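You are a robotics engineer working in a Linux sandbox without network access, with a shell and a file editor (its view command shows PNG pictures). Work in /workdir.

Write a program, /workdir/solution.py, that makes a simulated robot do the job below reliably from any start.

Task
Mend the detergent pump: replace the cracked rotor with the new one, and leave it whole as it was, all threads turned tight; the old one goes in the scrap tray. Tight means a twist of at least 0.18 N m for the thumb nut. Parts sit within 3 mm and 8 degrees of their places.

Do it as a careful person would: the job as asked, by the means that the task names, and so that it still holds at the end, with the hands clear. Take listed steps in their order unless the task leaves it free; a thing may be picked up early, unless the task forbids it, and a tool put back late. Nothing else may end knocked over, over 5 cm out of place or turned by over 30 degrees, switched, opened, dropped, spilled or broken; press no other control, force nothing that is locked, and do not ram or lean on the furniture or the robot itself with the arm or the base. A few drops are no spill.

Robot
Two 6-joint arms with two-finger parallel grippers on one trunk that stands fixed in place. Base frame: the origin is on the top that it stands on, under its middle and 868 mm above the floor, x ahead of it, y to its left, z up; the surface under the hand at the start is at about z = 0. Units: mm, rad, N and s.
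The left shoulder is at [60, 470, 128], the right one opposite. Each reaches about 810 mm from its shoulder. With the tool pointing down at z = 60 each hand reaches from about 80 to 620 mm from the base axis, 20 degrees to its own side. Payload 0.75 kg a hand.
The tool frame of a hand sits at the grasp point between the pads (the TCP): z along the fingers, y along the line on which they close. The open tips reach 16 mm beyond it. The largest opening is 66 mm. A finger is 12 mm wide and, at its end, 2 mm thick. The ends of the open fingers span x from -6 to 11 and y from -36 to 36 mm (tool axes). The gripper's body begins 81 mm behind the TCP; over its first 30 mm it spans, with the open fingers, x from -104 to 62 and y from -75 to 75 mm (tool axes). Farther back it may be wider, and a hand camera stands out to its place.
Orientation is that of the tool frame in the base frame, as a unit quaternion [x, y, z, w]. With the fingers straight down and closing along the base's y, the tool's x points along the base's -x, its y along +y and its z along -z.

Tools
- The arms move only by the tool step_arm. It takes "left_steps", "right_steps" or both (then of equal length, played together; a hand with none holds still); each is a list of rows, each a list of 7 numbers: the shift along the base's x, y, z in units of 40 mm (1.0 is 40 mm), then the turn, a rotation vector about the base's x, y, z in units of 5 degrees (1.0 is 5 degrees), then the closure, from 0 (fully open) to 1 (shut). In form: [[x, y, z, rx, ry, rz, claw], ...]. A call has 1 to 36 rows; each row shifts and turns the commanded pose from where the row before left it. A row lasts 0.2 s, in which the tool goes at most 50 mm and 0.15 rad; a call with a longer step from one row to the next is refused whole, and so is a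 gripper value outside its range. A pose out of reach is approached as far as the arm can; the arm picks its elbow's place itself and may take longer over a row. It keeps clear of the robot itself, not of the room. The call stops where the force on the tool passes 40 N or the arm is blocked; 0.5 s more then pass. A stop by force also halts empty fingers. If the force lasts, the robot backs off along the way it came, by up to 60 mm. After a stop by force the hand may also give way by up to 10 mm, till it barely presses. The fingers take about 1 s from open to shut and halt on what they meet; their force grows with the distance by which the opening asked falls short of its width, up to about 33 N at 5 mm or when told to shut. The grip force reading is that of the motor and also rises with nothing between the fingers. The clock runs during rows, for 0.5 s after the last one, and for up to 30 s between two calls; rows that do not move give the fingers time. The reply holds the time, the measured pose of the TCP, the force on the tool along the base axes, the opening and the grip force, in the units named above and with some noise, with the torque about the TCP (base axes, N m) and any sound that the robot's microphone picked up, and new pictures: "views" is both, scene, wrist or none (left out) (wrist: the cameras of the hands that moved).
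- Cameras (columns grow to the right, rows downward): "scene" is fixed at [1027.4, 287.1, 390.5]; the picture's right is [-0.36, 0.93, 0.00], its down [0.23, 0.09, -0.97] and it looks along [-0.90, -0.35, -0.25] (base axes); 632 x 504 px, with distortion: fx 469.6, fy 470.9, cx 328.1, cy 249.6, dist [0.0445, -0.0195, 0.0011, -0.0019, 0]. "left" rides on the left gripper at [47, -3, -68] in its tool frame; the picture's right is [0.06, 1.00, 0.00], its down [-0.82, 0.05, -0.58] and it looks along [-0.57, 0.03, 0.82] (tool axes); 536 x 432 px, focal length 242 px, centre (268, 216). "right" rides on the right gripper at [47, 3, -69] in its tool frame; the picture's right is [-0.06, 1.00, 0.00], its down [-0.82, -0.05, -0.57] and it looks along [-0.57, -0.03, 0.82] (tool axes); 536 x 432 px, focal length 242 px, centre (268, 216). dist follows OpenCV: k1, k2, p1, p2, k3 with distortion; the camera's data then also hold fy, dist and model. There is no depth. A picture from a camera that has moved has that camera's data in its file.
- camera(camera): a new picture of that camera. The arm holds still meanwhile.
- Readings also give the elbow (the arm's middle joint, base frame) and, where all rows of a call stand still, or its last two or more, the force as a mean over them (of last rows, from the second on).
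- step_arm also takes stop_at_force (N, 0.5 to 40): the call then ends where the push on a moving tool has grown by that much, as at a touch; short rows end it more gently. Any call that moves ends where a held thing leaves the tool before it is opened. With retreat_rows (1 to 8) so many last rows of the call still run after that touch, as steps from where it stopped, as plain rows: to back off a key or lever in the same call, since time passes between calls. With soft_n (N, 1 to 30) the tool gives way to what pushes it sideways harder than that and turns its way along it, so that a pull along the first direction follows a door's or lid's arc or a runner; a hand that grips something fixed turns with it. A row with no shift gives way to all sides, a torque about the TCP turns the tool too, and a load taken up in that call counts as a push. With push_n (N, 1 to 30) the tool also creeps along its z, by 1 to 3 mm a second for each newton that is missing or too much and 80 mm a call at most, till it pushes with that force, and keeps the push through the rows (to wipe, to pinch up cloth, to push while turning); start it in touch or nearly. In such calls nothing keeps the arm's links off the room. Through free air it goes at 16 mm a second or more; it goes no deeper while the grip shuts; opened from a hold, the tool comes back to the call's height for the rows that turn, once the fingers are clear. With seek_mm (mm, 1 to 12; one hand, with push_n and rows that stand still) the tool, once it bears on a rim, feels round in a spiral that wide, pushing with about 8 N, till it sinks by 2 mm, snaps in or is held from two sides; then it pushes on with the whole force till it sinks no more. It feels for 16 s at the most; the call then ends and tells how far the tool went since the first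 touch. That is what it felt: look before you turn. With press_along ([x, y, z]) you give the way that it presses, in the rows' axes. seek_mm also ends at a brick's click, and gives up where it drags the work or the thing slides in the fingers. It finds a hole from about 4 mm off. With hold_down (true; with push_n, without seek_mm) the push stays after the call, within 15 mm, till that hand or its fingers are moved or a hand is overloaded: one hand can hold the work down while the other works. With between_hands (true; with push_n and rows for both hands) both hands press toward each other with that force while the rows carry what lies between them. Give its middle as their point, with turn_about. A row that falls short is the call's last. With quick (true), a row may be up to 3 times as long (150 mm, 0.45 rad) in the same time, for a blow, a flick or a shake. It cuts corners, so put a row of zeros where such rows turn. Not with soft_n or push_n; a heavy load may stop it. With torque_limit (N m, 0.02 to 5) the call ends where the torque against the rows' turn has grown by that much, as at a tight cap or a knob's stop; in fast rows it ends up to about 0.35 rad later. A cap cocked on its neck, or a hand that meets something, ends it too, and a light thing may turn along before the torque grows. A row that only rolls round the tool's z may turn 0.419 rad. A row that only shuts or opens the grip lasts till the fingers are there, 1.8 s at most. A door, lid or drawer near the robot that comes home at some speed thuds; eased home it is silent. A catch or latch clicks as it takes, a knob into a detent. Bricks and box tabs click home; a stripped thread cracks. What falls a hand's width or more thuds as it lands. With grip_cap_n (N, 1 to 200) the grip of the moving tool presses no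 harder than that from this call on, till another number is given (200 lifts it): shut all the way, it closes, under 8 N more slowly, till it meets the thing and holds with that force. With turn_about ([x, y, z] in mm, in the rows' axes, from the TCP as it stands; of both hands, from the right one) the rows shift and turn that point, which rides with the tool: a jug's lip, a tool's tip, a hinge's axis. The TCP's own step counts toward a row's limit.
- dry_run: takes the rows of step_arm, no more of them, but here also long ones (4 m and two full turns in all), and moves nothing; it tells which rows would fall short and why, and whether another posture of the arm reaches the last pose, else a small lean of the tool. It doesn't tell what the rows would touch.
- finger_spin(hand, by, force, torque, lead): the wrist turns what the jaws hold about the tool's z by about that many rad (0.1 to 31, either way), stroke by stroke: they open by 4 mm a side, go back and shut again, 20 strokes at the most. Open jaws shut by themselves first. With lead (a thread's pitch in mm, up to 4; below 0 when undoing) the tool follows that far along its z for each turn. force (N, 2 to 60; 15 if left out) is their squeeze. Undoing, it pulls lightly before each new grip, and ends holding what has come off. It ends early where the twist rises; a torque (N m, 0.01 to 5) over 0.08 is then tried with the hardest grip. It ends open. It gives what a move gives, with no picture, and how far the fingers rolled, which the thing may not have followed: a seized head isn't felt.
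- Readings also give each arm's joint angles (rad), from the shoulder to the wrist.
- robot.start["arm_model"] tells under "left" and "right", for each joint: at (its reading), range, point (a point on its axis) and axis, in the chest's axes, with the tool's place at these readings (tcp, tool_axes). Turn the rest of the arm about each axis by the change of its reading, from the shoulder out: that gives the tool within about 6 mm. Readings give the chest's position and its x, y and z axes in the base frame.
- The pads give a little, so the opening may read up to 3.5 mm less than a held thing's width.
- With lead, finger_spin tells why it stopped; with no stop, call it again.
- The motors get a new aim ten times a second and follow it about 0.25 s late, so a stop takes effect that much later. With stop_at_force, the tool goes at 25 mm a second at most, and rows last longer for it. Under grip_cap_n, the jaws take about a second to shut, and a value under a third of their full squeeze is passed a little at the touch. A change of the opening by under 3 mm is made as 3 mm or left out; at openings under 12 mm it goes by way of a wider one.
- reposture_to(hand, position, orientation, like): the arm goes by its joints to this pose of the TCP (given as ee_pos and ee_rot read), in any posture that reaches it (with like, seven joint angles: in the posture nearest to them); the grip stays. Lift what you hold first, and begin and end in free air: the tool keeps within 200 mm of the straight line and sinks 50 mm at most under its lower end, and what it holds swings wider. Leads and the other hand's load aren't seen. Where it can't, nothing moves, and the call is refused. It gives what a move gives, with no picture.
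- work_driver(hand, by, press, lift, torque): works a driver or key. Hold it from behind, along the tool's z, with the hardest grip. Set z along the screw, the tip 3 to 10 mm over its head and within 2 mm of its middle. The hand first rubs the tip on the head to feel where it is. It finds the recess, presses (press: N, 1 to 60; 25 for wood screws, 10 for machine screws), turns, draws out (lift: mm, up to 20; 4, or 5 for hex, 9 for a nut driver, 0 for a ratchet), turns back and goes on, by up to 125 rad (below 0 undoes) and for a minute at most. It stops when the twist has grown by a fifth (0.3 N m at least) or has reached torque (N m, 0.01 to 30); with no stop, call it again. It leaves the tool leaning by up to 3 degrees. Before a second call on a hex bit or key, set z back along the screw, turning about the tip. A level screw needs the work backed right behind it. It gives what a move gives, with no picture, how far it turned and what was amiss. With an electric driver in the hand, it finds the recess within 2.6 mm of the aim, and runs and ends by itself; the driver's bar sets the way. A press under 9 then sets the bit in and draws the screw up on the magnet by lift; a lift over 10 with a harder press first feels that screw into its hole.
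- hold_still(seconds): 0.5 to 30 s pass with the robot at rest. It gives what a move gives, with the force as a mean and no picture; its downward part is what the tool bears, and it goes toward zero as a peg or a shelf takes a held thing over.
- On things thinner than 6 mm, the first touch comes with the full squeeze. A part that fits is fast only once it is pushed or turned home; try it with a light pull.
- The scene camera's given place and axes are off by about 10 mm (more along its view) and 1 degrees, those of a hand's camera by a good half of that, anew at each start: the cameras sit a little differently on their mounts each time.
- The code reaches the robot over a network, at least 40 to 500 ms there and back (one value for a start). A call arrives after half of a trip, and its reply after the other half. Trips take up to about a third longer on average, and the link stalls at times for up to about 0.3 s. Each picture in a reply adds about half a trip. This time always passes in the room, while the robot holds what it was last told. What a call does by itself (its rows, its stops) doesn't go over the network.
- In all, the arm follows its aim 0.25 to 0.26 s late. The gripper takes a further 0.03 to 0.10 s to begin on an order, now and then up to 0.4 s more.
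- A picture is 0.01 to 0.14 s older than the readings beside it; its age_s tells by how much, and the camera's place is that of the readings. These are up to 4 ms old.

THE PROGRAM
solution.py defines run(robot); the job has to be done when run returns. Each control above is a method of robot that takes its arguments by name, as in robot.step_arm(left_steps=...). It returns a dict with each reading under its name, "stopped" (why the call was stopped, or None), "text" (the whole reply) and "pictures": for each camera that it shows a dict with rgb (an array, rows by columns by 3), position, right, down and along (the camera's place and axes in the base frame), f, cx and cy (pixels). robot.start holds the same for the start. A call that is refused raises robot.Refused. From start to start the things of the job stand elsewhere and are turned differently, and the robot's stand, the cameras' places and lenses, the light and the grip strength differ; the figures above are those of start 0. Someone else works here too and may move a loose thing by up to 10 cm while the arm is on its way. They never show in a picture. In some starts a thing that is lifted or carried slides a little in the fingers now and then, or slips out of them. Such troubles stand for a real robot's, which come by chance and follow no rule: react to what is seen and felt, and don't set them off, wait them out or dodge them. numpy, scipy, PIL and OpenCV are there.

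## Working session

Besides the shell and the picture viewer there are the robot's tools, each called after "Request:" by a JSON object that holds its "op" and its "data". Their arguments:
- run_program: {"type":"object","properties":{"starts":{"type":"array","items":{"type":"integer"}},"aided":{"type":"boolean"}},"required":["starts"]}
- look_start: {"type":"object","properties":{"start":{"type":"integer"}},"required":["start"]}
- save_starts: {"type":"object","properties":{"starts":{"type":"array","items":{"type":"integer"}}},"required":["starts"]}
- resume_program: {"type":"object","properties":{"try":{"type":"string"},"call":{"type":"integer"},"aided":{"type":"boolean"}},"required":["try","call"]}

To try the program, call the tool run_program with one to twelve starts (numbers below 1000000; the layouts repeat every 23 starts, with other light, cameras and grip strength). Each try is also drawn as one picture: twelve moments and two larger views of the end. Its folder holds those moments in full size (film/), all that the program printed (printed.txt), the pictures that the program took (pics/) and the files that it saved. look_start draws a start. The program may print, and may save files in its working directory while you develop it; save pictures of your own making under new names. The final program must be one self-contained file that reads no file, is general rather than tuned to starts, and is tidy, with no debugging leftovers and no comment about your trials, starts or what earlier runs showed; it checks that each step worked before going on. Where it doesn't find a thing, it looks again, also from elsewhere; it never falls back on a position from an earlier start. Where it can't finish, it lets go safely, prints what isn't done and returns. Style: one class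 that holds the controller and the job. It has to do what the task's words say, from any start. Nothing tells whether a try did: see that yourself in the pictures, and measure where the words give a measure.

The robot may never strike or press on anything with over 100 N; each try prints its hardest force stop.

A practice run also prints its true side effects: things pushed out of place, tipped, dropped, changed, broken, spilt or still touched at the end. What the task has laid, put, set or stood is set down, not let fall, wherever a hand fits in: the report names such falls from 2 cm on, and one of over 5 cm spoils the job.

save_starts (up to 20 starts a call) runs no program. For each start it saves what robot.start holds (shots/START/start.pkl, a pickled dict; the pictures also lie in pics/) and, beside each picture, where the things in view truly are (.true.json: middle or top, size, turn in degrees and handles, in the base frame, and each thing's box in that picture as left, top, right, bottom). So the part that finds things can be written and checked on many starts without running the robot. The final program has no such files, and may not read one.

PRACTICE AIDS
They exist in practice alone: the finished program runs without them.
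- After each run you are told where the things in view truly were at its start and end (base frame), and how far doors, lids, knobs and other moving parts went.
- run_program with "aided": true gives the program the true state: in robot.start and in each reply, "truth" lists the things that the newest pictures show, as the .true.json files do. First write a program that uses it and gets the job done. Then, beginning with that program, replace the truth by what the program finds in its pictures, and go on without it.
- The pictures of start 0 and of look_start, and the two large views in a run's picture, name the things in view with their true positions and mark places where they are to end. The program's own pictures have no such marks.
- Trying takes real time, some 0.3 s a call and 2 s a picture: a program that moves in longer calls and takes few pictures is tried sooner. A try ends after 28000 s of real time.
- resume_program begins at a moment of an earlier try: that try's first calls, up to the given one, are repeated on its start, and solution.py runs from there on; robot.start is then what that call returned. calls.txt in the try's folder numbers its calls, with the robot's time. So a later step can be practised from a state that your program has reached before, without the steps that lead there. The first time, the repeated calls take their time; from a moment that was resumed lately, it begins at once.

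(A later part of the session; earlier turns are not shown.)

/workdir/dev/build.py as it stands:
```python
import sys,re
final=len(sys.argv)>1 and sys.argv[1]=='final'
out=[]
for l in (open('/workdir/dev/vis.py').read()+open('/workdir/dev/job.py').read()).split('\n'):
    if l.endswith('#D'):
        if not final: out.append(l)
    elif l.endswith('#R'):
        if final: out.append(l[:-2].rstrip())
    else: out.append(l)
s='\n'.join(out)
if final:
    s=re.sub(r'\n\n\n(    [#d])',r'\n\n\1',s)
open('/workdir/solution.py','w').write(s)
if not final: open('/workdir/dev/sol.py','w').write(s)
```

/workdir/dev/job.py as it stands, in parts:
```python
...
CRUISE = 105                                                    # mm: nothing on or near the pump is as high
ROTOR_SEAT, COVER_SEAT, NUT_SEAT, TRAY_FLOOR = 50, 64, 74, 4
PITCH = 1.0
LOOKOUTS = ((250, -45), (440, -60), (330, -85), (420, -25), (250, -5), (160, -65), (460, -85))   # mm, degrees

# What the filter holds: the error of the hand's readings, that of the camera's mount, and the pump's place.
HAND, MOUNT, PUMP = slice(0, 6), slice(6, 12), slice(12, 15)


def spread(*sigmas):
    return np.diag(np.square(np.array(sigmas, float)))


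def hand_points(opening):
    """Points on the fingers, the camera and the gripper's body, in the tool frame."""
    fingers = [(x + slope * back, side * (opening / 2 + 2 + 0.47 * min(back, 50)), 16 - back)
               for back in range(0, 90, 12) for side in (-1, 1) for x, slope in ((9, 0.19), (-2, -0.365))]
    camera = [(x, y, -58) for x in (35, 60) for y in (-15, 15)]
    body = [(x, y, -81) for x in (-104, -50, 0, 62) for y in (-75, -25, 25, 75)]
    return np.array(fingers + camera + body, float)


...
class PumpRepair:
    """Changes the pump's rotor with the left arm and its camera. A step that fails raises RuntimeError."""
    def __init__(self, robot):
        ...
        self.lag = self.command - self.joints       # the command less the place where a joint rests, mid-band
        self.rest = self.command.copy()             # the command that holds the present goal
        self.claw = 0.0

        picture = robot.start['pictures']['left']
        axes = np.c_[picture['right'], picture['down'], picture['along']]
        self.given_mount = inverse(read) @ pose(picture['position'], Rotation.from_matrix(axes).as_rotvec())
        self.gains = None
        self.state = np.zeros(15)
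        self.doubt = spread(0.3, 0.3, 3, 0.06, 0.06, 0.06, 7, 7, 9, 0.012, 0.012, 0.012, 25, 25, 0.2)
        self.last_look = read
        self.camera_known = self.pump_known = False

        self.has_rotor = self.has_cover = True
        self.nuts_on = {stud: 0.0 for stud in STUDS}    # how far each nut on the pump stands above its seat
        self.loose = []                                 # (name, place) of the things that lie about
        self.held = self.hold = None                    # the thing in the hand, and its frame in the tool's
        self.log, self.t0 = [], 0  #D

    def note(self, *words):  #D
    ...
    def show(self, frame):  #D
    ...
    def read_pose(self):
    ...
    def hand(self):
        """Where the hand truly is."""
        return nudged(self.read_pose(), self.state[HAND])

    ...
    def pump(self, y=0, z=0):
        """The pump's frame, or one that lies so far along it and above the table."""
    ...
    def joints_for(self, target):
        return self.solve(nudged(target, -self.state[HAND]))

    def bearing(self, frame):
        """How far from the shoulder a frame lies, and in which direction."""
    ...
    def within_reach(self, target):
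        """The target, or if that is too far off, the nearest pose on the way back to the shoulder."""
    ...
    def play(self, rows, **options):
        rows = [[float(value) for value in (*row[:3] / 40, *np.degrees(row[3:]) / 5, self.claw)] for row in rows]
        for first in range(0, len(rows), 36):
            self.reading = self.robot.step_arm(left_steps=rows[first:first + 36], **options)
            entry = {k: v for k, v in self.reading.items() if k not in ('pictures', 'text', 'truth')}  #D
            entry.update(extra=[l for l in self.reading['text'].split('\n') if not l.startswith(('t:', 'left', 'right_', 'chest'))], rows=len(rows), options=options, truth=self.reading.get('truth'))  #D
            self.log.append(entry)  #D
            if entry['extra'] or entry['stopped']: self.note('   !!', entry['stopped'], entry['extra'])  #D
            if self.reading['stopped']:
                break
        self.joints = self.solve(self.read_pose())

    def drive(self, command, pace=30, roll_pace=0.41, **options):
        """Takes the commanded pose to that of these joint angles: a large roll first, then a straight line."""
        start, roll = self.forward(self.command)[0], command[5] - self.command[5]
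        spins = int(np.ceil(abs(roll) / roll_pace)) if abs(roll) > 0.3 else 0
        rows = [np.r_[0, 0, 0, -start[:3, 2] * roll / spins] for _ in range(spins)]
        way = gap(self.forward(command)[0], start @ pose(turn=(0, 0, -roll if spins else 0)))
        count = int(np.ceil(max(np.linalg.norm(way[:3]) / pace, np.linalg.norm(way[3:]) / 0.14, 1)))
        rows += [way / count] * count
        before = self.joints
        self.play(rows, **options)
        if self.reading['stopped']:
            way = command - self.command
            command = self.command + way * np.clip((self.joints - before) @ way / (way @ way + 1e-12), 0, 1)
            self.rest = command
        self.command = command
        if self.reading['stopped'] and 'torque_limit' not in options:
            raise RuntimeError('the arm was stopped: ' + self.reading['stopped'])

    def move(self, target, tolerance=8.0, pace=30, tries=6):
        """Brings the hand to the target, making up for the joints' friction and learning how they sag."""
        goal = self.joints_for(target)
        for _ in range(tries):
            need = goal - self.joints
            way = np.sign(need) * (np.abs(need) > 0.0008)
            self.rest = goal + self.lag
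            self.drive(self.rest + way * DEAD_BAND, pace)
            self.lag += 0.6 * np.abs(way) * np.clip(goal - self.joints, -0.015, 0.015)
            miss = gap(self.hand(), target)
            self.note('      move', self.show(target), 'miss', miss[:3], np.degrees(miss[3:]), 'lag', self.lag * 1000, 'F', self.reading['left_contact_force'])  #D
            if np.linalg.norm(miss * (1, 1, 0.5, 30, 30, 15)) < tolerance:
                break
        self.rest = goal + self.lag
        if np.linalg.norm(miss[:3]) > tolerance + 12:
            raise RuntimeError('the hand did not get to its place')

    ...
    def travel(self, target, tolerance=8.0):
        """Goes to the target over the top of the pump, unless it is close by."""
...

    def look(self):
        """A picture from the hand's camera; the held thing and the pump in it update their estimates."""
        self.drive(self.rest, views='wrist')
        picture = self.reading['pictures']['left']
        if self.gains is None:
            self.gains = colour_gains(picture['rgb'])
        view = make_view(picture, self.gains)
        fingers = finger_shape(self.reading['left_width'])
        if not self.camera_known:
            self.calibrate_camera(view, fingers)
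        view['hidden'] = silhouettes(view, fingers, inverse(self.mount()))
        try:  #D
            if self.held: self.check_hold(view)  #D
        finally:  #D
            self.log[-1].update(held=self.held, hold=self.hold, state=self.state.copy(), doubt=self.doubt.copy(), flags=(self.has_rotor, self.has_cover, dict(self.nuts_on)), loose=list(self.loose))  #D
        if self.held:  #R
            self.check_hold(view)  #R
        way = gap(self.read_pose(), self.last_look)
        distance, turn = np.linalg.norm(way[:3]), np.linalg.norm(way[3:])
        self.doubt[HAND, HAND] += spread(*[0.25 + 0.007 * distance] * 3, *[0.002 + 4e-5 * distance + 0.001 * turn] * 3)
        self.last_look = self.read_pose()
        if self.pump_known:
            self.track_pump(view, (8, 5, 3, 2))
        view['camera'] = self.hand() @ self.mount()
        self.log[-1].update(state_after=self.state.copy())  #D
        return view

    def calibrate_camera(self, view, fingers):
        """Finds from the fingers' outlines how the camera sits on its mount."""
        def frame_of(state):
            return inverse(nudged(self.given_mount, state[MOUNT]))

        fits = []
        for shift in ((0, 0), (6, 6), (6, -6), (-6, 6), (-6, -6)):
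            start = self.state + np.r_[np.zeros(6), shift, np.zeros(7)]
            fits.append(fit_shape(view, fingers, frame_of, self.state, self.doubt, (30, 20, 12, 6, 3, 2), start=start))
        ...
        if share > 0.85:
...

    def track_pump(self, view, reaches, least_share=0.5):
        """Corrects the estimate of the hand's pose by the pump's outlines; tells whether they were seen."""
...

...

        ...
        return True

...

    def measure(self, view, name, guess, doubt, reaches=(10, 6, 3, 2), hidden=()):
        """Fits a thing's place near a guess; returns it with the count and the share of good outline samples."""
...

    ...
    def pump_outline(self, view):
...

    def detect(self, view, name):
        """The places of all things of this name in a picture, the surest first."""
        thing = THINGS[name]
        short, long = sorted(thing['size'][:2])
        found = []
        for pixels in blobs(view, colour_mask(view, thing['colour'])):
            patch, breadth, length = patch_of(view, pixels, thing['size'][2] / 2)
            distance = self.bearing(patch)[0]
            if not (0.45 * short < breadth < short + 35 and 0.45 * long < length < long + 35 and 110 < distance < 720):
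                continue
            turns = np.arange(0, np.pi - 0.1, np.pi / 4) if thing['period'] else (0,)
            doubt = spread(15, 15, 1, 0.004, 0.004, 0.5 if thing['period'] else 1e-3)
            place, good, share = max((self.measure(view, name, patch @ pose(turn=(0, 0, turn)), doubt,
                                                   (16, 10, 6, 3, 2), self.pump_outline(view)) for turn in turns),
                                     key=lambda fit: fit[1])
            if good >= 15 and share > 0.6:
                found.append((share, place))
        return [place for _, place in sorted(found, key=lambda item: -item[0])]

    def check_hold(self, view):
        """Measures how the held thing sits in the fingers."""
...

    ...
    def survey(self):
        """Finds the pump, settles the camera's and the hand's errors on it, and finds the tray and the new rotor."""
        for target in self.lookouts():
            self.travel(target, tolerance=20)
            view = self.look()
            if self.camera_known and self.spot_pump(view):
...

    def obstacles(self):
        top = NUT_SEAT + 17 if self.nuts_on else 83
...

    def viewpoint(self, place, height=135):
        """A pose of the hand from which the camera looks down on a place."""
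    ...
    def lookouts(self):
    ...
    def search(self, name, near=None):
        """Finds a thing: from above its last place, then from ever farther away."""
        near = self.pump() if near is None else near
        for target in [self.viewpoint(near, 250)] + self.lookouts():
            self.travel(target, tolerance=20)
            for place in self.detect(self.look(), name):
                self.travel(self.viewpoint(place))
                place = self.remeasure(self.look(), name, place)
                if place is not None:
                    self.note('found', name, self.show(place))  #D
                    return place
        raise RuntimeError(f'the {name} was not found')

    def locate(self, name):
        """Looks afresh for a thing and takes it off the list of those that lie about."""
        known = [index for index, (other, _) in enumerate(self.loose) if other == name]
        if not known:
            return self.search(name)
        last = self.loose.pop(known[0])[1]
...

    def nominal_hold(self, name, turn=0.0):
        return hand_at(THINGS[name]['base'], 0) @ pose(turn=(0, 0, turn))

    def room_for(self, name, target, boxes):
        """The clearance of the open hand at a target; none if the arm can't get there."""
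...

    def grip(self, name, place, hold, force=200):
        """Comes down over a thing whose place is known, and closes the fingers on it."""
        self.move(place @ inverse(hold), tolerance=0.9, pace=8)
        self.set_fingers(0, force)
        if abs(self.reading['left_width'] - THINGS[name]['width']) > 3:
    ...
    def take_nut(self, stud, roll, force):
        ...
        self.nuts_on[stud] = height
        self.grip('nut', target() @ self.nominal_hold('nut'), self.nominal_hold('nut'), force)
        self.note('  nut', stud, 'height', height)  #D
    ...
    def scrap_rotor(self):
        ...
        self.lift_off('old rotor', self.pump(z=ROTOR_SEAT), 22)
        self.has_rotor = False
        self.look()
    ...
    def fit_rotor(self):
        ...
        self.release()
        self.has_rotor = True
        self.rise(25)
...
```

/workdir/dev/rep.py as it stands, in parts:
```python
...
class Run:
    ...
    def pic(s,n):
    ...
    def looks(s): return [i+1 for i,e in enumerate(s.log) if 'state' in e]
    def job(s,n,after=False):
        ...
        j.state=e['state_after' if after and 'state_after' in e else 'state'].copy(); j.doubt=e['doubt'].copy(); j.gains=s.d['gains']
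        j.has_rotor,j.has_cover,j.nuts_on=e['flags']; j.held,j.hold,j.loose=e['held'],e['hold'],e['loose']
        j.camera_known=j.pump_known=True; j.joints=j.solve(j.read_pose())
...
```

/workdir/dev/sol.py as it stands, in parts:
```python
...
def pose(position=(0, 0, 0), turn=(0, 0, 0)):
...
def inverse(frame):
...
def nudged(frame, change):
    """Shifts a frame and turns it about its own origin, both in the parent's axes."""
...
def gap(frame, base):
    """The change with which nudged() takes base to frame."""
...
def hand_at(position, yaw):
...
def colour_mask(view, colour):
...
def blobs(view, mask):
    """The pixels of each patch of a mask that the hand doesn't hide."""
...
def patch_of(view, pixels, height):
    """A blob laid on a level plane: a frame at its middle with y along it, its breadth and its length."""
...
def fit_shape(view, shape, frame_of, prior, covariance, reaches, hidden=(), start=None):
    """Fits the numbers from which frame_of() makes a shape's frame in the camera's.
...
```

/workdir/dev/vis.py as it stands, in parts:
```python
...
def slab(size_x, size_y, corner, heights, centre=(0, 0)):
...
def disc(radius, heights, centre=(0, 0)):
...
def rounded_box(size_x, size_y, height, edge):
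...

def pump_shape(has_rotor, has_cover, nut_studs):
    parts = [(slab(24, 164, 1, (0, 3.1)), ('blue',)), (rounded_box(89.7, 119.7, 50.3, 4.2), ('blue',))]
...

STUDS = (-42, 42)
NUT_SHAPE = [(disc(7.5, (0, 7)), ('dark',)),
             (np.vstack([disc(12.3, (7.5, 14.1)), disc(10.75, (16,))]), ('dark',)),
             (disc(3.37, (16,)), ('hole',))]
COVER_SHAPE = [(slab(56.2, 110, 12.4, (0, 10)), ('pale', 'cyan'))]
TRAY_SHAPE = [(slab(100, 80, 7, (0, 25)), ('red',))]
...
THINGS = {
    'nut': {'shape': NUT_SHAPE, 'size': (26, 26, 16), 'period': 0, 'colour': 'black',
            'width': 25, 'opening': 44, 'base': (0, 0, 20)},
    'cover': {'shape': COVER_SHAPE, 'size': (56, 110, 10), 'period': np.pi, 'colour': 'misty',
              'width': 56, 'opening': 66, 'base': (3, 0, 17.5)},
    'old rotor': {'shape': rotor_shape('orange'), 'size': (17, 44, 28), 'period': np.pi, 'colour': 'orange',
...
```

View /workdir/pics/m.png

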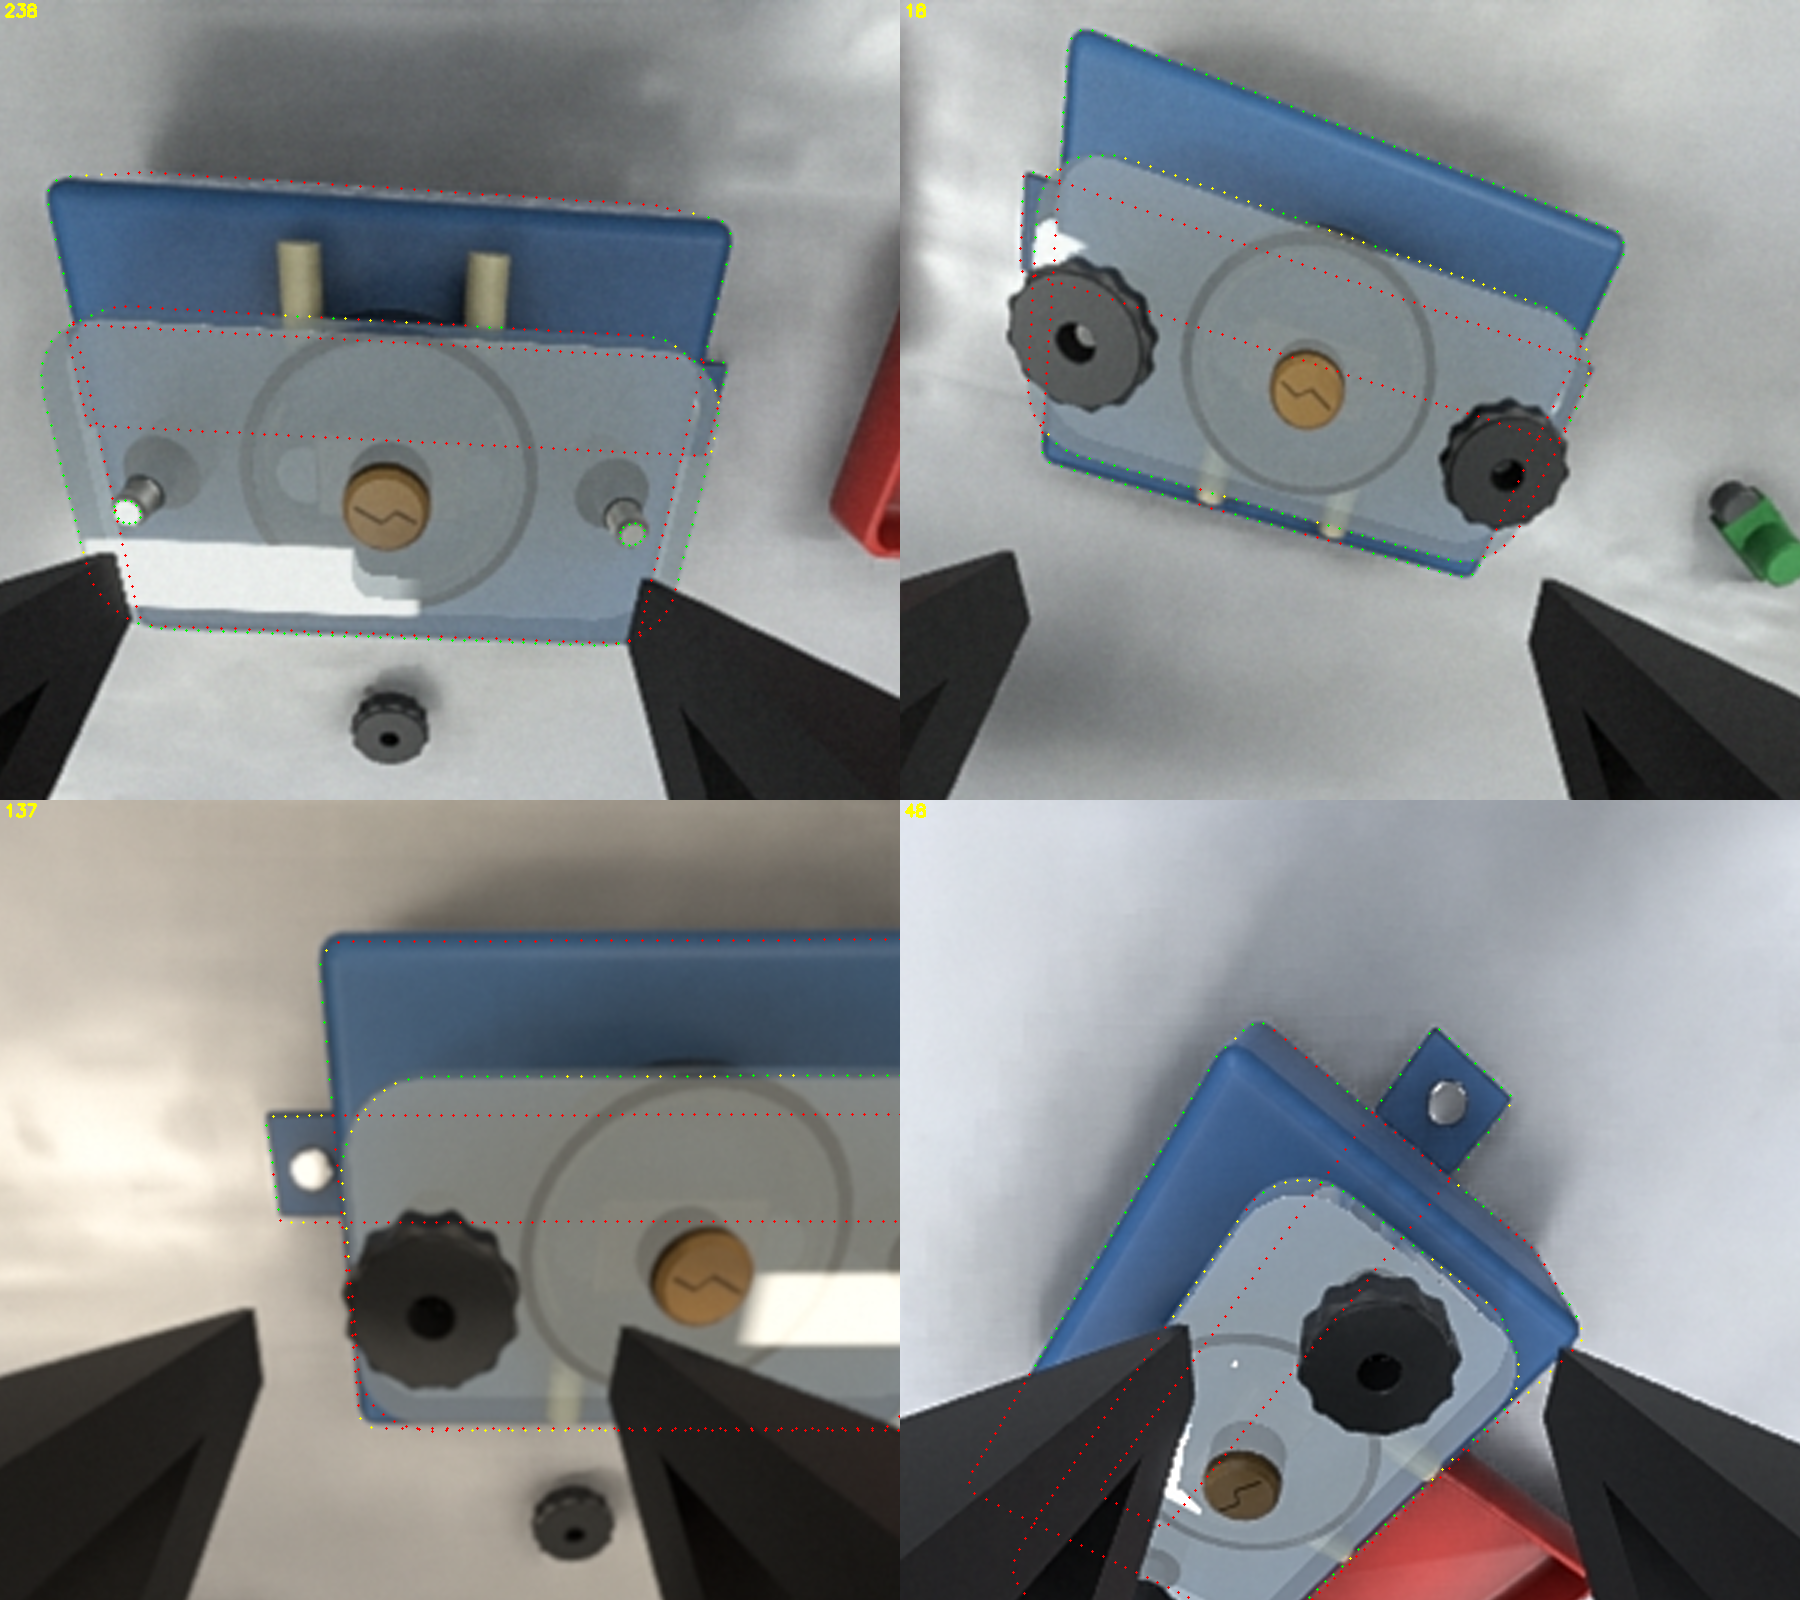

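```bash
cd /workdir/dev && python3 - <<'EOF'
s=open('vis.py').read()
old=s[s.index("def pump_shape("):s.index("STUDS = (-42, 42)")]
new='''def placed(shape, position):
    return [(points + position, channels) for points, channels in shape]


def pump_shape(rotor, has_cover, nut_heights):
    parts = [(slab(24, 164, 1, (0, 3.1)), ('blue',)), (rounded_box(89.7, 119.7, 50.3, 4.2), ('blue',))]
    if not has_cover:
        parts.append((disc(27.85, (50.3, 63.7)), ('pale',)))
        parts += [(disc(6.85, (50.3, 64), (0, stud)), ('pale',)) for stud in STUDS]
    parts += [(slab(30, 7, 1, (53, 60), (-28, side)), ()) for side in (-14, 14)]
    if has_cover:
        parts += placed(COVER_SHAPE, (0, 0, COVER_SEAT))
    if rotor:
        knob = disc(7.05, (NUT_SEAT if has_cover else 61.5, 77.3))
        parts.append((np.vstack([knob, disc(6.4, (78,))]), (THINGS[rotor]['colour'],)))
    else:
        parts.append((slab(7.45, 7.45, 0.7, (60.7,)), ('bright',)))
    for stud in STUDS:
        if stud in nut_heights:
            parts += placed(NUT_SHAPE[1:], (0, stud, NUT_SEAT + nut_heights[stud]))
        else:
            parts += [(disc(3, (64, 80), (0, stud)), ()), (disc(2.1, (82.1,), (0, stud)), ('bright',))]
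    return parts


'''
s=s.replace(old,new)
s=s.replace("STUDS = (-42, 42)\n","STUDS = (-42, 42)\nROTOR_SEAT, COVER_SEAT, NUT_SEAT, TRAY_FLOOR = 50, 64, 74, 4\n")
s=s.replace("COVER_SHAPE = [(slab(56.2, 110, 12.4, (0, 10)), ('pale', 'cyan'))]","COVER_SHAPE = [(slab(56, 110, 12.4, (10,)), ('pale', 'cyan'))]")
open('vis.py','w').write(s)
s=open('job.py').read()
s=s.replace("ROTOR_SEAT, COVER_SEAT, NUT_SEAT, TRAY_FLOOR = 50, 64, 74, 4\n","")
open('job.py','w').write(s)
s=open('rep.py').read()
s=s.replace("j.held,j.hold,j.loose=e['held']","j.has_rotor='old rotor' if j.has_rotor is True else j.has_rotor; j.rotor=j.has_rotor; j.held,j.hold,j.loose=e['held']")
open('rep.py','w').write(s)
EOF
python3 build.py; python3 r1.py 012_start4 0 60; python3 r1.py 012_start2 0 34;  python3 r1.py 012_start6 0 34
```

```text
[270.0, 220.0]
2 162 0.8 [ 3.02  0.34 -0.16] [ 1.84 -0.97  0.5 ] sd [1.2 1.2 0.8] pos [236. 293. 270.] roll -0.0
4 101 0.99 [ 1.6   1.04 -1.42] [ 1.1  -1.4   0.61] sd [1.2 0.9 1.7] pos [283.  89. 265.] roll -0.0
6 114 0.66 [ 3.21  0.26 -0.99] [ 0.72 -1.68  0.2 ] sd [1.4 3.3 1.2] pos [ 89. 142. 272.] roll -0.0
10 155 0.9 [0.7  0.47 0.82] [2.02 0.26 0.51] sd [1.2 1.3 0.9] pos [309. 445. 272.] roll 0.0
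12 219 0.87 [ 1.71  1.   -0.99] [ 1.76 -1.07 -0.08] sd [0.3 0.4 0.2] pos [317. 220. 159.] roll 0.7
14 282 0.97 [ 2.28  1.3  -1.05] [ 1.71 -0.99 -0.03] sd [0.2 0.4 0.2] pos [274. 239. 163.] roll 2.2
16 216 0.98 [ 2.29  0.37 -2.01] [ 1.54 -1.1  -0.16] sd [0.3 0.5 0.3] pos [271. 179. 157.] roll -0.6
18 301 0.9 [ 1.91  1.1  -1.26] [ 1.57 -1.3  -0.09] sd [0.3 0.3 0.2] pos [258. 216. 164.] roll -2.0
20 325 0.93 [ 2.41  1.02 -0.8 ] [ 1.66 -0.91 -0.1 ] sd [0.2 0.3 0.2] pos [267. 219. 161.] roll 0.2
22 247 0.95 [ 2.88  0.6  -1.05] [ 1.62 -0.89  0.35] sd [0.6 0.7 0.4] pos [276. 205. 249.] roll -0.0
24 163 0.81 [ 2.93  0.81 -0.37] [ 1.77 -0.93  0.44] sd [1.2 1.2 0.8] pos [236. 294. 274.] roll -0.0
26 81 0.81 [  2.29 -10.51  14.83] [ 8.11  0.44 -0.32] sd [1.1 1.7 1.1] pos [269. 381. 134.] roll -0.0
28 249 0.94 [ 2.84  0.57 -0.95] [ 1.66 -0.87  0.27] sd [0.6 0.6 0.4] pos [278. 205. 246.] roll -0.0
32 160 0.7 [ 2.07  1.11 -1.05] [ 1.35 -1.73 -0.1 ] sd [0.5 0.5 0.6] pos [171. 202. 174.] roll -0.0
38 207 0.72 [ 1.28  1.87 -2.78] [ 1.07 -1.9  -0.25] sd [0.2 0.2 0.2] pos [267. 178. 123.] roll -2.8
40 210 0.74 [ 2.11  1.29 -1.3 ] [ 1.47 -1.09 -0.42] sd [0.1 0.1 0.1] pos [266. 179.  96.] roll -2.8
52 206 0.74 [ 2.13  1.08 -1.42] [ 1.46 -1.15 -0.41] sd [0.1 0.1 0.1] pos [268. 178.  95.] roll -2.8
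61 211 0.77 [ 1.9   1.27 -1.23] [ 1.42 -1.27 -0.35] sd [0.1 0.1 0.1] pos [269. 176.  98.] roll -2.8
69 209 0.76 [ 2.06  1.24 -1.06] [ 1.34 -1.15 -0.41] sd [0.1 0.1 0.1] pos [269. 177.  99.] roll -2.8
81 210 0.75 [ 2.14  1.42 -1.4 ] [ 1.46 -1.12 -0.41] sd [0.1 0.1 0.1] pos [268. 177. 100.] roll -2.8
93 209 0.75 [ 1.92  1.45 -1.25] [ 1.46 -1.16 -0.3 ] sd [0.1 0.1 0.1] pos [268. 177. 101.] roll -2.9
107 206 0.74 [ 1.89  1.44 -1.19] [ 1.44 -1.21 -0.32] sd [0.1 0.1 0.1] pos [267. 175. 101.] roll -2.9
139 244 0.87 [ 1.77  2.11 -1.04] [ 1.42 -1.04 -0.26] sd [0.2 0.2 0.2] pos [267. 262. 123.] roll -2.8
141 237 0.85 [ 2.01  2.01 -1.04] [ 1.43 -0.99 -0.46] sd [0.1 0.1 0.2] pos [268. 259.  95.] roll -2.8
149 246 0.88 [ 1.82  1.84 -0.91] [ 1.39 -0.96 -0.37] sd [0.1 0.1 0.1] pos [268. 260.  96.] roll -2.8
157 242 0.87 [ 1.79  1.67 -0.75] [ 1.56 -0.96 -0.42] sd [0.1 0.1 0.2] pos [268. 261.  96.] roll -2.8
165 243 0.89 [ 1.86  1.83 -0.88] [ 1.43 -0.99 -0.34] sd [0.1 0.1 0.2] pos [267. 262.  97.] roll -2.8
180 249 0.89 [ 1.84  1.68 -0.77] [ 1.47 -1.03 -0.39] sd [0.1 0.1 0.2] pos [269. 261.  99.] roll -2.8
192 249 0.9 [ 1.98  2.12 -1.18] [ 1.42 -1.05 -0.34] sd [0.1 0.1 0.2] pos [267. 261. 100.] roll -2.8
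204 249 0.9 [ 1.74  1.83 -1.07] [ 1.52 -1.07 -0.31] sd [0.1 0.1 0.2] pos [268. 261. 100.] roll -2.8
232 70 0.67 [ 2.89  0.56 -0.57] [ 1.41 -1.71  0.13] sd [1.5 1.1 1.1] pos [140. 281. 173.] roll -0.0
238 225 0.91 [ 4.04  0.91 -1.11] [ 1.84  0.6  -0.32] sd [0.1 0.3 0.2] pos [268. 220. 130.] roll 0.8
240 156 0.7 [ 2.42  1.24 -0.89] [ 1.6  -0.77 -0.46] sd [0.1 0.2 0.1] pos [267. 220. 102.] roll 0.9
[320.0, 320.0]
10 194 0.81 [ 3.72 -0.11  1.43] [1.1  2.7  2.96] sd [0.9 1.  0.8] pos [308. 451. 273.] roll -0.0
12 210 0.84 [ 0.57  2.51 -0.2 ] [1.57 0.99 2.75] sd [0.3 0.4 0.2] pos [359. 320. 157.] roll 0.4
14 253 0.96 [ 1.19  2.39 -0.12] [1.79 1.28 2.84] sd [0.3 0.4 0.2] pos [311. 339. 157.] roll 1.8
16 197 0.92 [ 1.37  3.66 -1.  ] [1.44 0.98 2.69] sd [0.3 0.7 0.3] pos [324. 277. 161.] roll -0.9
18 268 0.8 [ 1.25  3.59 -0.11] [1.46 1.15 2.7 ] sd [0.3 0.3 0.2] pos [311. 314. 162.] roll -2.4
20 304 0.88 [1.78 3.14 0.  ] [1.44 1.43 2.65] sd [0.2 0.2 0.2] pos [320. 318. 159.] roll -0.2
22 229 0.88 [2.03 2.42 0.1 ] [1.47 1.25 2.93] sd [0.6 0.7 0.4] pos [332. 310. 250.] roll -0.1
26 227 0.88 [ 2.22  2.32 -0.15] [1.65 1.26 2.86] sd [0.6 0.8 0.5] pos [331. 309. 250.] roll -0.1
37 257 0.86 [ 1.57  3.98 -0.21] [1.46 0.95 2.7 ] sd [0.2 0.1 0.2] pos [317. 274. 124.] roll -2.8
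39 261 0.9 [ 1.61  4.41 -0.14] [1.5  0.91 2.69] sd [0.1 0.1 0.1] pos [316. 272.  95.] roll -2.8
48 257 0.88 [1.76 4.05 0.03] [1.63 0.88 2.62] sd [0.1 0.1 0.1] pos [319. 274.  94.] roll -2.9
57 260 0.89 [ 1.6   4.13 -0.17] [1.55 0.99 2.7 ] sd [0.1 0.1 0.1] pos [318. 272.  95.] roll -2.9
67 266 0.91 [1.55 4.04 0.16] [1.55 0.93 2.64] sd [0.1 0.1 0.1] pos [317. 274.  97.] roll -2.9
79 257 0.89 [1.45 4.35 0.12] [1.56 1.   2.69] sd [0.1 0.1 0.1] pos [317. 275.  98.] roll -2.9
91 256 0.88 [ 1.55  4.17 -0.04] [1.51 0.86 2.62] sd [0.1 0.1 0.1] pos [318. 272.  99.] roll -2.9
107 258 0.89 [ 1.54  4.02 -0.16] [1.57 0.92 2.64] sd [0.1 0.1 0.1] pos [318. 274.  99.] roll -2.8
137 244 0.79 [0.51 2.79 0.36] [1.34 1.24 2.65] sd [0.1 0.2 0.2] pos [317. 358. 120.] roll -2.9
139 239 0.8 [0.47 2.87 0.34] [1.16 1.26 2.74] sd [0.1 0.1 0.1] pos [314. 360.  92.] roll -2.8
[170.0, 220.0]
2 224 0.95 [ 0.04 -0.37  1.22] [-0.1   0.18 -4.91] sd [0.8 0.8 0.6] pos [235. 293. 270.] roll 0.0
4 204 0.86 [-0.12 -0.59  1.6 ] [-0.01 -0.28 -4.85] sd [0.2 0.3 0.2] pos [222. 234. 153.] roll 1.0
6 236 0.94 [-0.22 -0.24  1.27] [ 0.16 -0.23 -4.84] sd [0.3 0.5 0.2] pos [177. 250. 157.] roll 2.6
8 202 0.96 [-0.19 -0.79  1.56] [-0.32  0.15 -5.  ] sd [0.3 0.5 0.3] pos [181. 184. 154.] roll -0.3
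10 301 0.89 [-0.48 -0.92  2.07] [ 0.07  0.09 -4.88] sd [0.2 0.2 0.2] pos [163. 219. 158.] roll -1.7
12 310 0.9 [ 0.12 -0.61  1.88] [-0.27  0.18 -4.78] sd [0.2 0.2 0.2] pos [171. 222. 156.] roll 0.5
14 234 0.92 [0.63 0.57 1.87] [-0.48  0.29 -4.83] sd [0.7 1.  0.4] pos [176. 207. 246.] roll 0.0
16 234 0.98 [-0.16  0.07  0.82] [-0.17  0.07 -4.92] sd [0.8 0.8 0.6] pos [233. 289. 270.] roll 0.0
18 221 0.72 [ 0.05 -1.73  2.44] [-0.08  0.27 -4.82] sd [0.2 0.2 0.2] pos [108. 238. 134.] roll 0.0
22 139 0.87 [0.51 0.28 2.57] [-0.41  0.13 -4.79] sd [0.9 1.2 1.2] pos [ 86. 134. 269.] roll 0.0
28 157 0.82 [0.07 0.57 2.32] [-0.2   0.18 -4.79] sd [1.2 1.2 0.9] pos [125. 320. 269.] roll 0.1
30 170 0.65 [-0.37 -1.7   2.45] [-0.32  0.45 -4.63] sd [0.2 0.3 0.3] pos [ 85. 251. 128.] roll 0.0
32 238 0.94 [0.7  0.46 1.75] [-0.38  0.33 -4.85] sd [0.7 0.9 0.4] pos [184. 208. 243.] roll 0.0
34 236 0.96 [-0.16 -0.34  1.14] [-0.02  0.16 -4.82] sd [0.8 0.8 0.6] pos [240. 290. 267.] roll 0.0
42 84 0.9 [-0.1  -1.45  1.02] [-0.05  0.13 -5.04] sd [0.7 1.3 0.7] pos [290. 216. 166.] roll 0.0
48 198 0.72 [-0.25 -1.08  2.26] [ 0.16  0.1  -4.88] sd [0.2 0.2 0.2] pos [176. 174. 124.] roll -2.8
50 189 0.72 [-0.48 -1.1   1.95] [ 0.23  0.24 -4.84] sd [0.1 0.1 0.2] pos [169. 170.  94.] roll -2.8
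```

```bash
cd /workdir/dev && python3 - <<'EOF'
import re
s=open('job.py').read()
def sub(a,b,new):
    global s
    i=s.index(a); k=s.index(b,i); s=s[:i]+new+s[k:]
def rep(a,b,n=1):
    global s
    assert s.count(a)>=1,a
    s=s.replace(a,b)
sub("# What the filter holds","def spread",'''# What the filter holds: the error of the hand's readings (a part that varies with the pose, and a constant one),
# the error of the camera's mount, and the pump's place.
LOCAL, CONSTANT, MOUNT, PUMP = slice(0, 6), slice(6, 12), slice(12, 18), slice(18, 21)
LOCAL_SIGMA = np.array([0.9, 0.9, 0.9, 0.003, 0.003, 0.003])


''')
rep('''def hand_points(''','''def hand_error(state):
    return state[LOCAL] + state[CONSTANT]


def hand_points(''')
sub("        self.state = np.zeros(15)","        self.last_look","        self.state = self.doubt = None\n")
rep('''        self.camera_known = self.pump_known = False

        self.has_rotor = self.has_cover = True
''','''        self.forget()

        self.rotor, self.has_cover = 'old rotor', True
''')
rep("        self.state = self.doubt = None\n","")
rep("return nudged(self.read_pose(), self.state[HAND])","return nudged(self.read_pose(), hand_error(self.state))")
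rep("nudged(target, -self.state[HAND])","nudged(target, -hand_error(self.state))")
rep("self.has_rotor, self.has_cover","self.rotor, self.has_cover")
rep("self.has_rotor = False","self.rotor = None")
rep("self.has_rotor = True","self.rotor = 'new rotor'")
sub("        if self.reading['stopped']:\n            way = command","    def move(",'''        self.command = command
        if self.reading['stopped']:
            self.command = self.joints
            self.rest = self.joints + self.lag
            if 'torque_limit' not in options:
                raise RuntimeError('the arm was stopped: ' + self.reading['stopped'])

''')
rep("        before = self.joints\n        self.play(rows, **options)","        self.play(rows, **options)")
rep('''            self.lag += 0.6 * np.abs(way) * np.clip(goal - self.joints, -0.015, 0.015)
            miss = gap(self.hand(), target)
''','''            miss = gap(self.hand(), target)
            distance = np.linalg.norm(miss[:3])
            if distance > 3 and miss[:3] @ self.reading['left_contact_force'] > 15 * distance:
                self.rest = self.joints + self.lag
                raise RuntimeError('the hand met something')
            self.lag += 0.6 * np.abs(way) * np.clip(goal - self.joints, -0.015, 0.015)
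''')
rep("if np.linalg.norm(miss[:3]) > tolerance + 12:","if distance > tolerance + 12:")
rep('''    def look(self):
''','''    def forget(self):
        """Starts the filter afresh."""
        self.state = np.zeros(21)
        self.doubt = spread(*LOCAL_SIGMA, 0.1, 0.1, 3, *[0.06] * 3, 7, 7, 9, *[0.012] * 3, 25, 25, 0.2)
        self.camera_known = self.pump_known = False

    def look(self, reaches=(8, 5, 3, 2)):
''')
sub("        way = gap(self.read_pose(), self.last_look)","        self.last_look = self.read_pose()",'''        way = gap(self.read_pose(), self.last_look)
        kept = 0.95 * np.exp(-np.linalg.norm(way * (1, 1, 1, 20, 20, 20)) / 120)
        self.state[LOCAL] *= kept
        self.doubt[LOCAL] *= kept
        self.doubt[:, LOCAL] *= kept
        self.doubt[LOCAL, LOCAL] += (1 - kept ** 2) * spread(*LOCAL_SIGMA)
''')
rep('''        if self.pump_known:
            self.track_pump(view, (8, 5, 3, 2))
''','''        view['pump seen'] = self.pump_known and self.track_pump(view, reaches)
''')
rep("start = self.state + np.r_[np.zeros(6), shift, np.zeros(7)]","start = self.state.copy()\n            start[MOUNT][:2] = shift")
sub("    def track_pump(","    def measure(",'''    def fit_pump(self, view, state, reaches):
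        read = self.read_pose()

        def frame_of(state):
            camera = nudged(read, hand_error(state)) @ nudged(self.given_mount, state[MOUNT])
            return inverse(camera) @ pose((*state[PUMP][:2], 0), (0, 0, state[PUMP][2]))

        shape = pump_shape(self.rotor, self.has_cover, self.nuts_on)
        return fit_shape(view, shape, frame_of, state, self.doubt, reaches, view['hidden'])

    def track_pump(self, view, reaches):
        """Corrects the estimate of the hand's pose by the pump's outlines; tells whether they were seen."""
        state, doubt, good, share = self.fit_pump(view, self.state, reaches)
        self.note('    pump', good, share, 'err', hand_error(state)[:3], np.degrees(hand_error(state)[3:6]), 'hand', self.show(nudged(self.read_pose(), hand_error(state))))  #D
        if good < 35 or share < 0.5:
            return False
        self.state, self.doubt = state, doubt
        return True

    def spot_pump(self, view):
        """Looks for the pump anywhere in a picture, starting from the rotor's knob that stands out of its cover."""
        fits = []
        for pixels in blobs(view, colour_mask(view, 'orange')):
            knob, breadth, length = patch_of(view, pixels, 77)
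            if 7 < breadth and length < 28 and self.bearing(knob)[0] < 620:
                for yaw in np.arange(-4, 4) * np.pi / 8:
                    state = self.state.copy()
                    state[PUMP] = *knob[:2, 3], yaw
                    fits.append(self.fit_pump(view, state, (12, 8, 5, 3, 2)))
        self.note('spot', [(f[2], round(float(f[3]), 2)) for f in fits])  #D
        fits = [fit for fit in fits if fit[2] > 80 and fit[3] > 0.6]
        if fits:
            self.state, self.doubt, _, _ = max(fits, key=lambda fit: fit[2])
        return bool(fits)

''')
sub("    def detect(","    def check_hold(",'''    def detect(self, view, name):
        """For each patch that could be a thing of this name: how well it fits, and where; the surest first."""
        thing = THINGS[name]
        short, long = sorted(thing['size'][:2])
        found = []
        for pixels in blobs(view, colour_mask(view, thing['colour'])):
            patch, breadth, length = patch_of(view, pixels, thing['size'][2] / 2)
            distance = self.bearing(patch)[0]
            if not (0.4 * short < breadth < short + 35 and 0.4 * long < length < long + 35 and 110 < distance < 720):
                continue
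            turns = np.arange(0, np.pi - 0.1, np.pi / 4) if thing['period'] else (0,)
            doubt = spread(15, 15, 1, 0.004, 0.004, 0.5 if thing['period'] else 1e-3)
            place, good, share = max((self.measure(view, name, patch @ pose(turn=(0, 0, turn)), doubt,
                                                   (16, 10, 6, 3, 2), self.pump_outline(view)) for turn in turns),
                                     key=lambda fit: fit[1])
            found.append((share, place) if good >= 15 and share > 0.6 else (0, patch))
        return sorted(found, key=lambda item: -item[0])

''')
sub("        for target in self.lookouts():\n            self.travel(target, tolerance=20)\n            view","    def obstacles(",'''        self.forget()
        for target in self.lookouts():
            self.travel(target, tolerance=20)
            view = self.look()
            if self.camera_known and self.spot_pump(view):
                break
        else:
            raise RuntimeError('the pump was not found')
        self.pump_known = True
        seen = 0
        for turn, *position in SURVEY_VIEWS:
            above = pose(self.pump()[:3, 3], (0, 0, self.bearing(self.pump())[1] + turn))
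            self.travel(self.within_reach(above @ hand_at(position, 0)))
            seen += self.look((16, 10, 6, 3, 2))['pump seen']
        if seen < len(SURVEY_VIEWS) - 1:
            raise RuntimeError('the pump was not seen well enough')
        self.doubt = spread(*LOCAL_SIGMA, *[1e-5] * 15)
        self.note('surveyed', self.state[PUMP][:2], np.degrees(self.state[PUMP][2]), 'mount', self.state[MOUNT][:3], np.degrees(self.state[MOUNT][3:]), 'const', self.state[CONSTANT][:3], np.degrees(self.state[CONSTANT][3:]))  #D
        self.loose = []
        for name in ('tray', 'new rotor'):
            self.loose.append((name, self.search(name)))

''')
rep("\n\n# What the filter holds","\nSURVEY_VIEWS = ((0, 0, 0, 170), (0, -10, 100, 200), (0, -10, -100, 200), (2, 10, 0, 160), (-2, 10, 0, 160))\n\n# What the filter holds")
sub("        near = self.pump() if near is None","    def locate(",'''        near = self.pump() if near is None else near
        checked = [place for other, place in self.loose if other == name]
        for target in [self.viewpoint(near, 260)] + self.lookouts():
            self.travel(target, tolerance=20)
            for _, guess in self.detect(self.look(), name):
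                if any(np.linalg.norm(guess[:2, 3] - other[:2, 3]) < 20 for other in checked):
                    continue
                self.travel(self.viewpoint(guess, 150))
                for share, place in self.detect(self.look(), name):
                    if share and not any(np.linalg.norm(place[:2, 3] - other[:2, 3]) < 20 for other in checked):
                        self.note('found', name, self.show(place))  #D
                        return place
                checked.append(guess)
        raise RuntimeError(f'the {name} was not found')

''')
rep('''    def nominal_hold(self, name, turn=0.0):
        return hand_at(THINGS[name]['base'], 0) @ pose(turn=(0, 0, turn))
''','''    def nominal_hold(self, name, turn=0.0):
        """A thing's frame in the tool's; without a turn the fingers close across the cover and along a rotor."""
        return hand_at(THINGS[name]['base'], 0) @ pose(turn=(0, 0, turn + (np.pi / 2 if name == 'cover' else 0)))
''')
rep('''    def grip(self, name, place, hold, force=200):
        """Comes down over a thing whose place is known, and closes the fingers on it."""
        self.move(place @ inverse(hold), tolerance=0.9, pace=8)
''','''    def grip(self, name, place, hold, force=200, tolerance=1.0):
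        """Comes down over a thing whose place is known, and closes the fingers on it."""
        self.move(place @ inverse(hold), tolerance, pace=8)
''')
rep("self.nominal_hold('nut'), force)","self.nominal_hold('nut'), force, 1.4)")
open('job.py','w').write(s)
s=open('rep.py').read()
s=s.replace("j.has_rotor,j.has_cover,j.nuts_on=e['flags']; j.has_rotor='old rotor' if j.has_rotor is True else j.has_rotor; j.rotor=j.has_rotor;","j.rotor,j.has_cover,j.nuts_on=e['flags']; j.rotor='old rotor' if j.rotor is True else j.rotor;")
open('rep.py','w').write(s)
EOF
python3 build.py && cat > r4.py <<'EOF'
# replay the recorded looks through the present filter
from rep import *
import sys,time
for run in sys.argv[1:]:
    r=Run(run); j=PumpRepair(r); j.note=lambda *a:None; cur={}
    def drive(*a,**k):
        n=cur['n']; j.reading=dict(r.log[n-1]); j.reading['pictures']={'left':r.pic(n)}; j.log=[{}]
    j.drive=drive; k=0
    for n in r.looks()[:14]:
        cur['n']=n; t=time.time()
        v=j.look((16,10,6,3,2))
        if not j.pump_known: j.pump_known=j.spot_pump(v)
        e=hand_error(j.state); print(n,j.pump_known,v['pump seen'],j.state[PUMP][:2],np.degrees(j.state[PUMP][2]).round(2),e[:3],np.degrees(e[3:]),round(time.time()-t,2))
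EOF
python3 r4.py 012_start6 012_start4 012_start9 | awk 'NR%14<10 && NR%14>0'
```

```text
2 True False [175.9  215.42] 4.54 [0.   0.   1.21] [-0.05  0.25 -0.39] 0.37
4 True True [170.26 220.21] 0.31 [ 0.18 -0.17  1.56] [ 0.25 -0.05 -4.41] 0.05
6 True True [170.25 220.27] 0.18 [-0.   -0.12  1.34] [ 0.14 -0.01 -4.57] 0.04
8 True True [170.16 220.57] 0.04 [-0.01 -0.47  1.58] [ 0.09  0.02 -4.78] 0.04
10 True True [170.25 220.55] 0.03 [-0.15 -0.39  2.07] [-0.   -0.04 -4.78] 0.05
12 True True [170.16 220.5 ] 0.04 [ 0.05 -0.2   1.92] [-0.04  0.07 -4.67] 0.05
14 True True [170.06 220.43] 0.0 [0.25 0.12 1.79] [-0.03  0.06 -4.73] 0.04
16 True True [170.07 220.41] -0.1 [-0.    0.32  1.07] [ 0.06  0.02 -4.9 ] 0.04
18 True True [169.97 220.72] -0.32 [ 0.01 -0.57  2.38] [ 0.05  0.06 -5.05] 0.04
2 True False [266.1  219.28] -0.49 [-0.   -0.01 -0.12] [ 1.68 -0.88 -0.07] 0.35
4 True True [267.56 219.24] 0.19 [ 0.07 -0.38 -1.  ] [ 1.08 -0.97  0.58] 0.04
6 True True [267.42 219.54] -0.24 [ 0.57 -0.81 -0.75] [ 0.7  -0.96 -0.28] 0.04
8 True False [267.42 219.54] -0.24 [ 0.02 -0.03 -0.83] [ 0.81 -0.85 -0.19] 0.04
10 True True [267.28 219.21] -0.43 [-0.58  0.32  0.04] [ 0.55 -0.09 -0.79] 0.04
12 True True [267.56 218.89] -0.43 [ 0.16  0.11 -1.28] [ 0.71 -0.75 -1.01] 0.05
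14 True True [267.53 219.12] -0.63 [ 0.29  0.78 -1.05] [ 1.48 -1.09 -0.77] 0.05
16 True True [267.64 219.18] -0.57 [-0.41 -0.17 -1.67] [ 1.36 -0.9  -0.73] 0.04
18 True True [267.63 219.13] -0.58 [-0.2   0.58 -1.13] [ 1.52 -1.05 -0.7 ] 0.05
2 True False [260.54 221.2 ] 2.15 [-0.01 -0.01  0.91] [ 2.62 -1.39 -0.38] 0.35
4 True False [260.54 221.2 ] 2.15 [-0.   -0.    0.85] [ 2.61 -1.38 -0.38] 0.04
6 True False [260.54 221.2 ] 2.15 [-0.   -0.    0.84] [ 2.61 -1.38 -0.38] 0.04
8 True False [260.54 221.2 ] 2.15 [-0.   -0.    0.83] [ 2.61 -1.38 -0.38] 0.04
10 True False [260.54 221.2 ] 2.15 [-0.   -0.    0.83] [ 2.61 -1.38 -0.38] 0.04
12 True True [254.83 218.67] -1.98 [ 1.62 -0.66  2.9 ] [ 1.17 -2.24 -4.66] 0.04
14 True False [254.83 218.67] -1.98 [ 0.11 -0.04  2.  ] [ 1.36 -1.89 -4.75] 0.04
```

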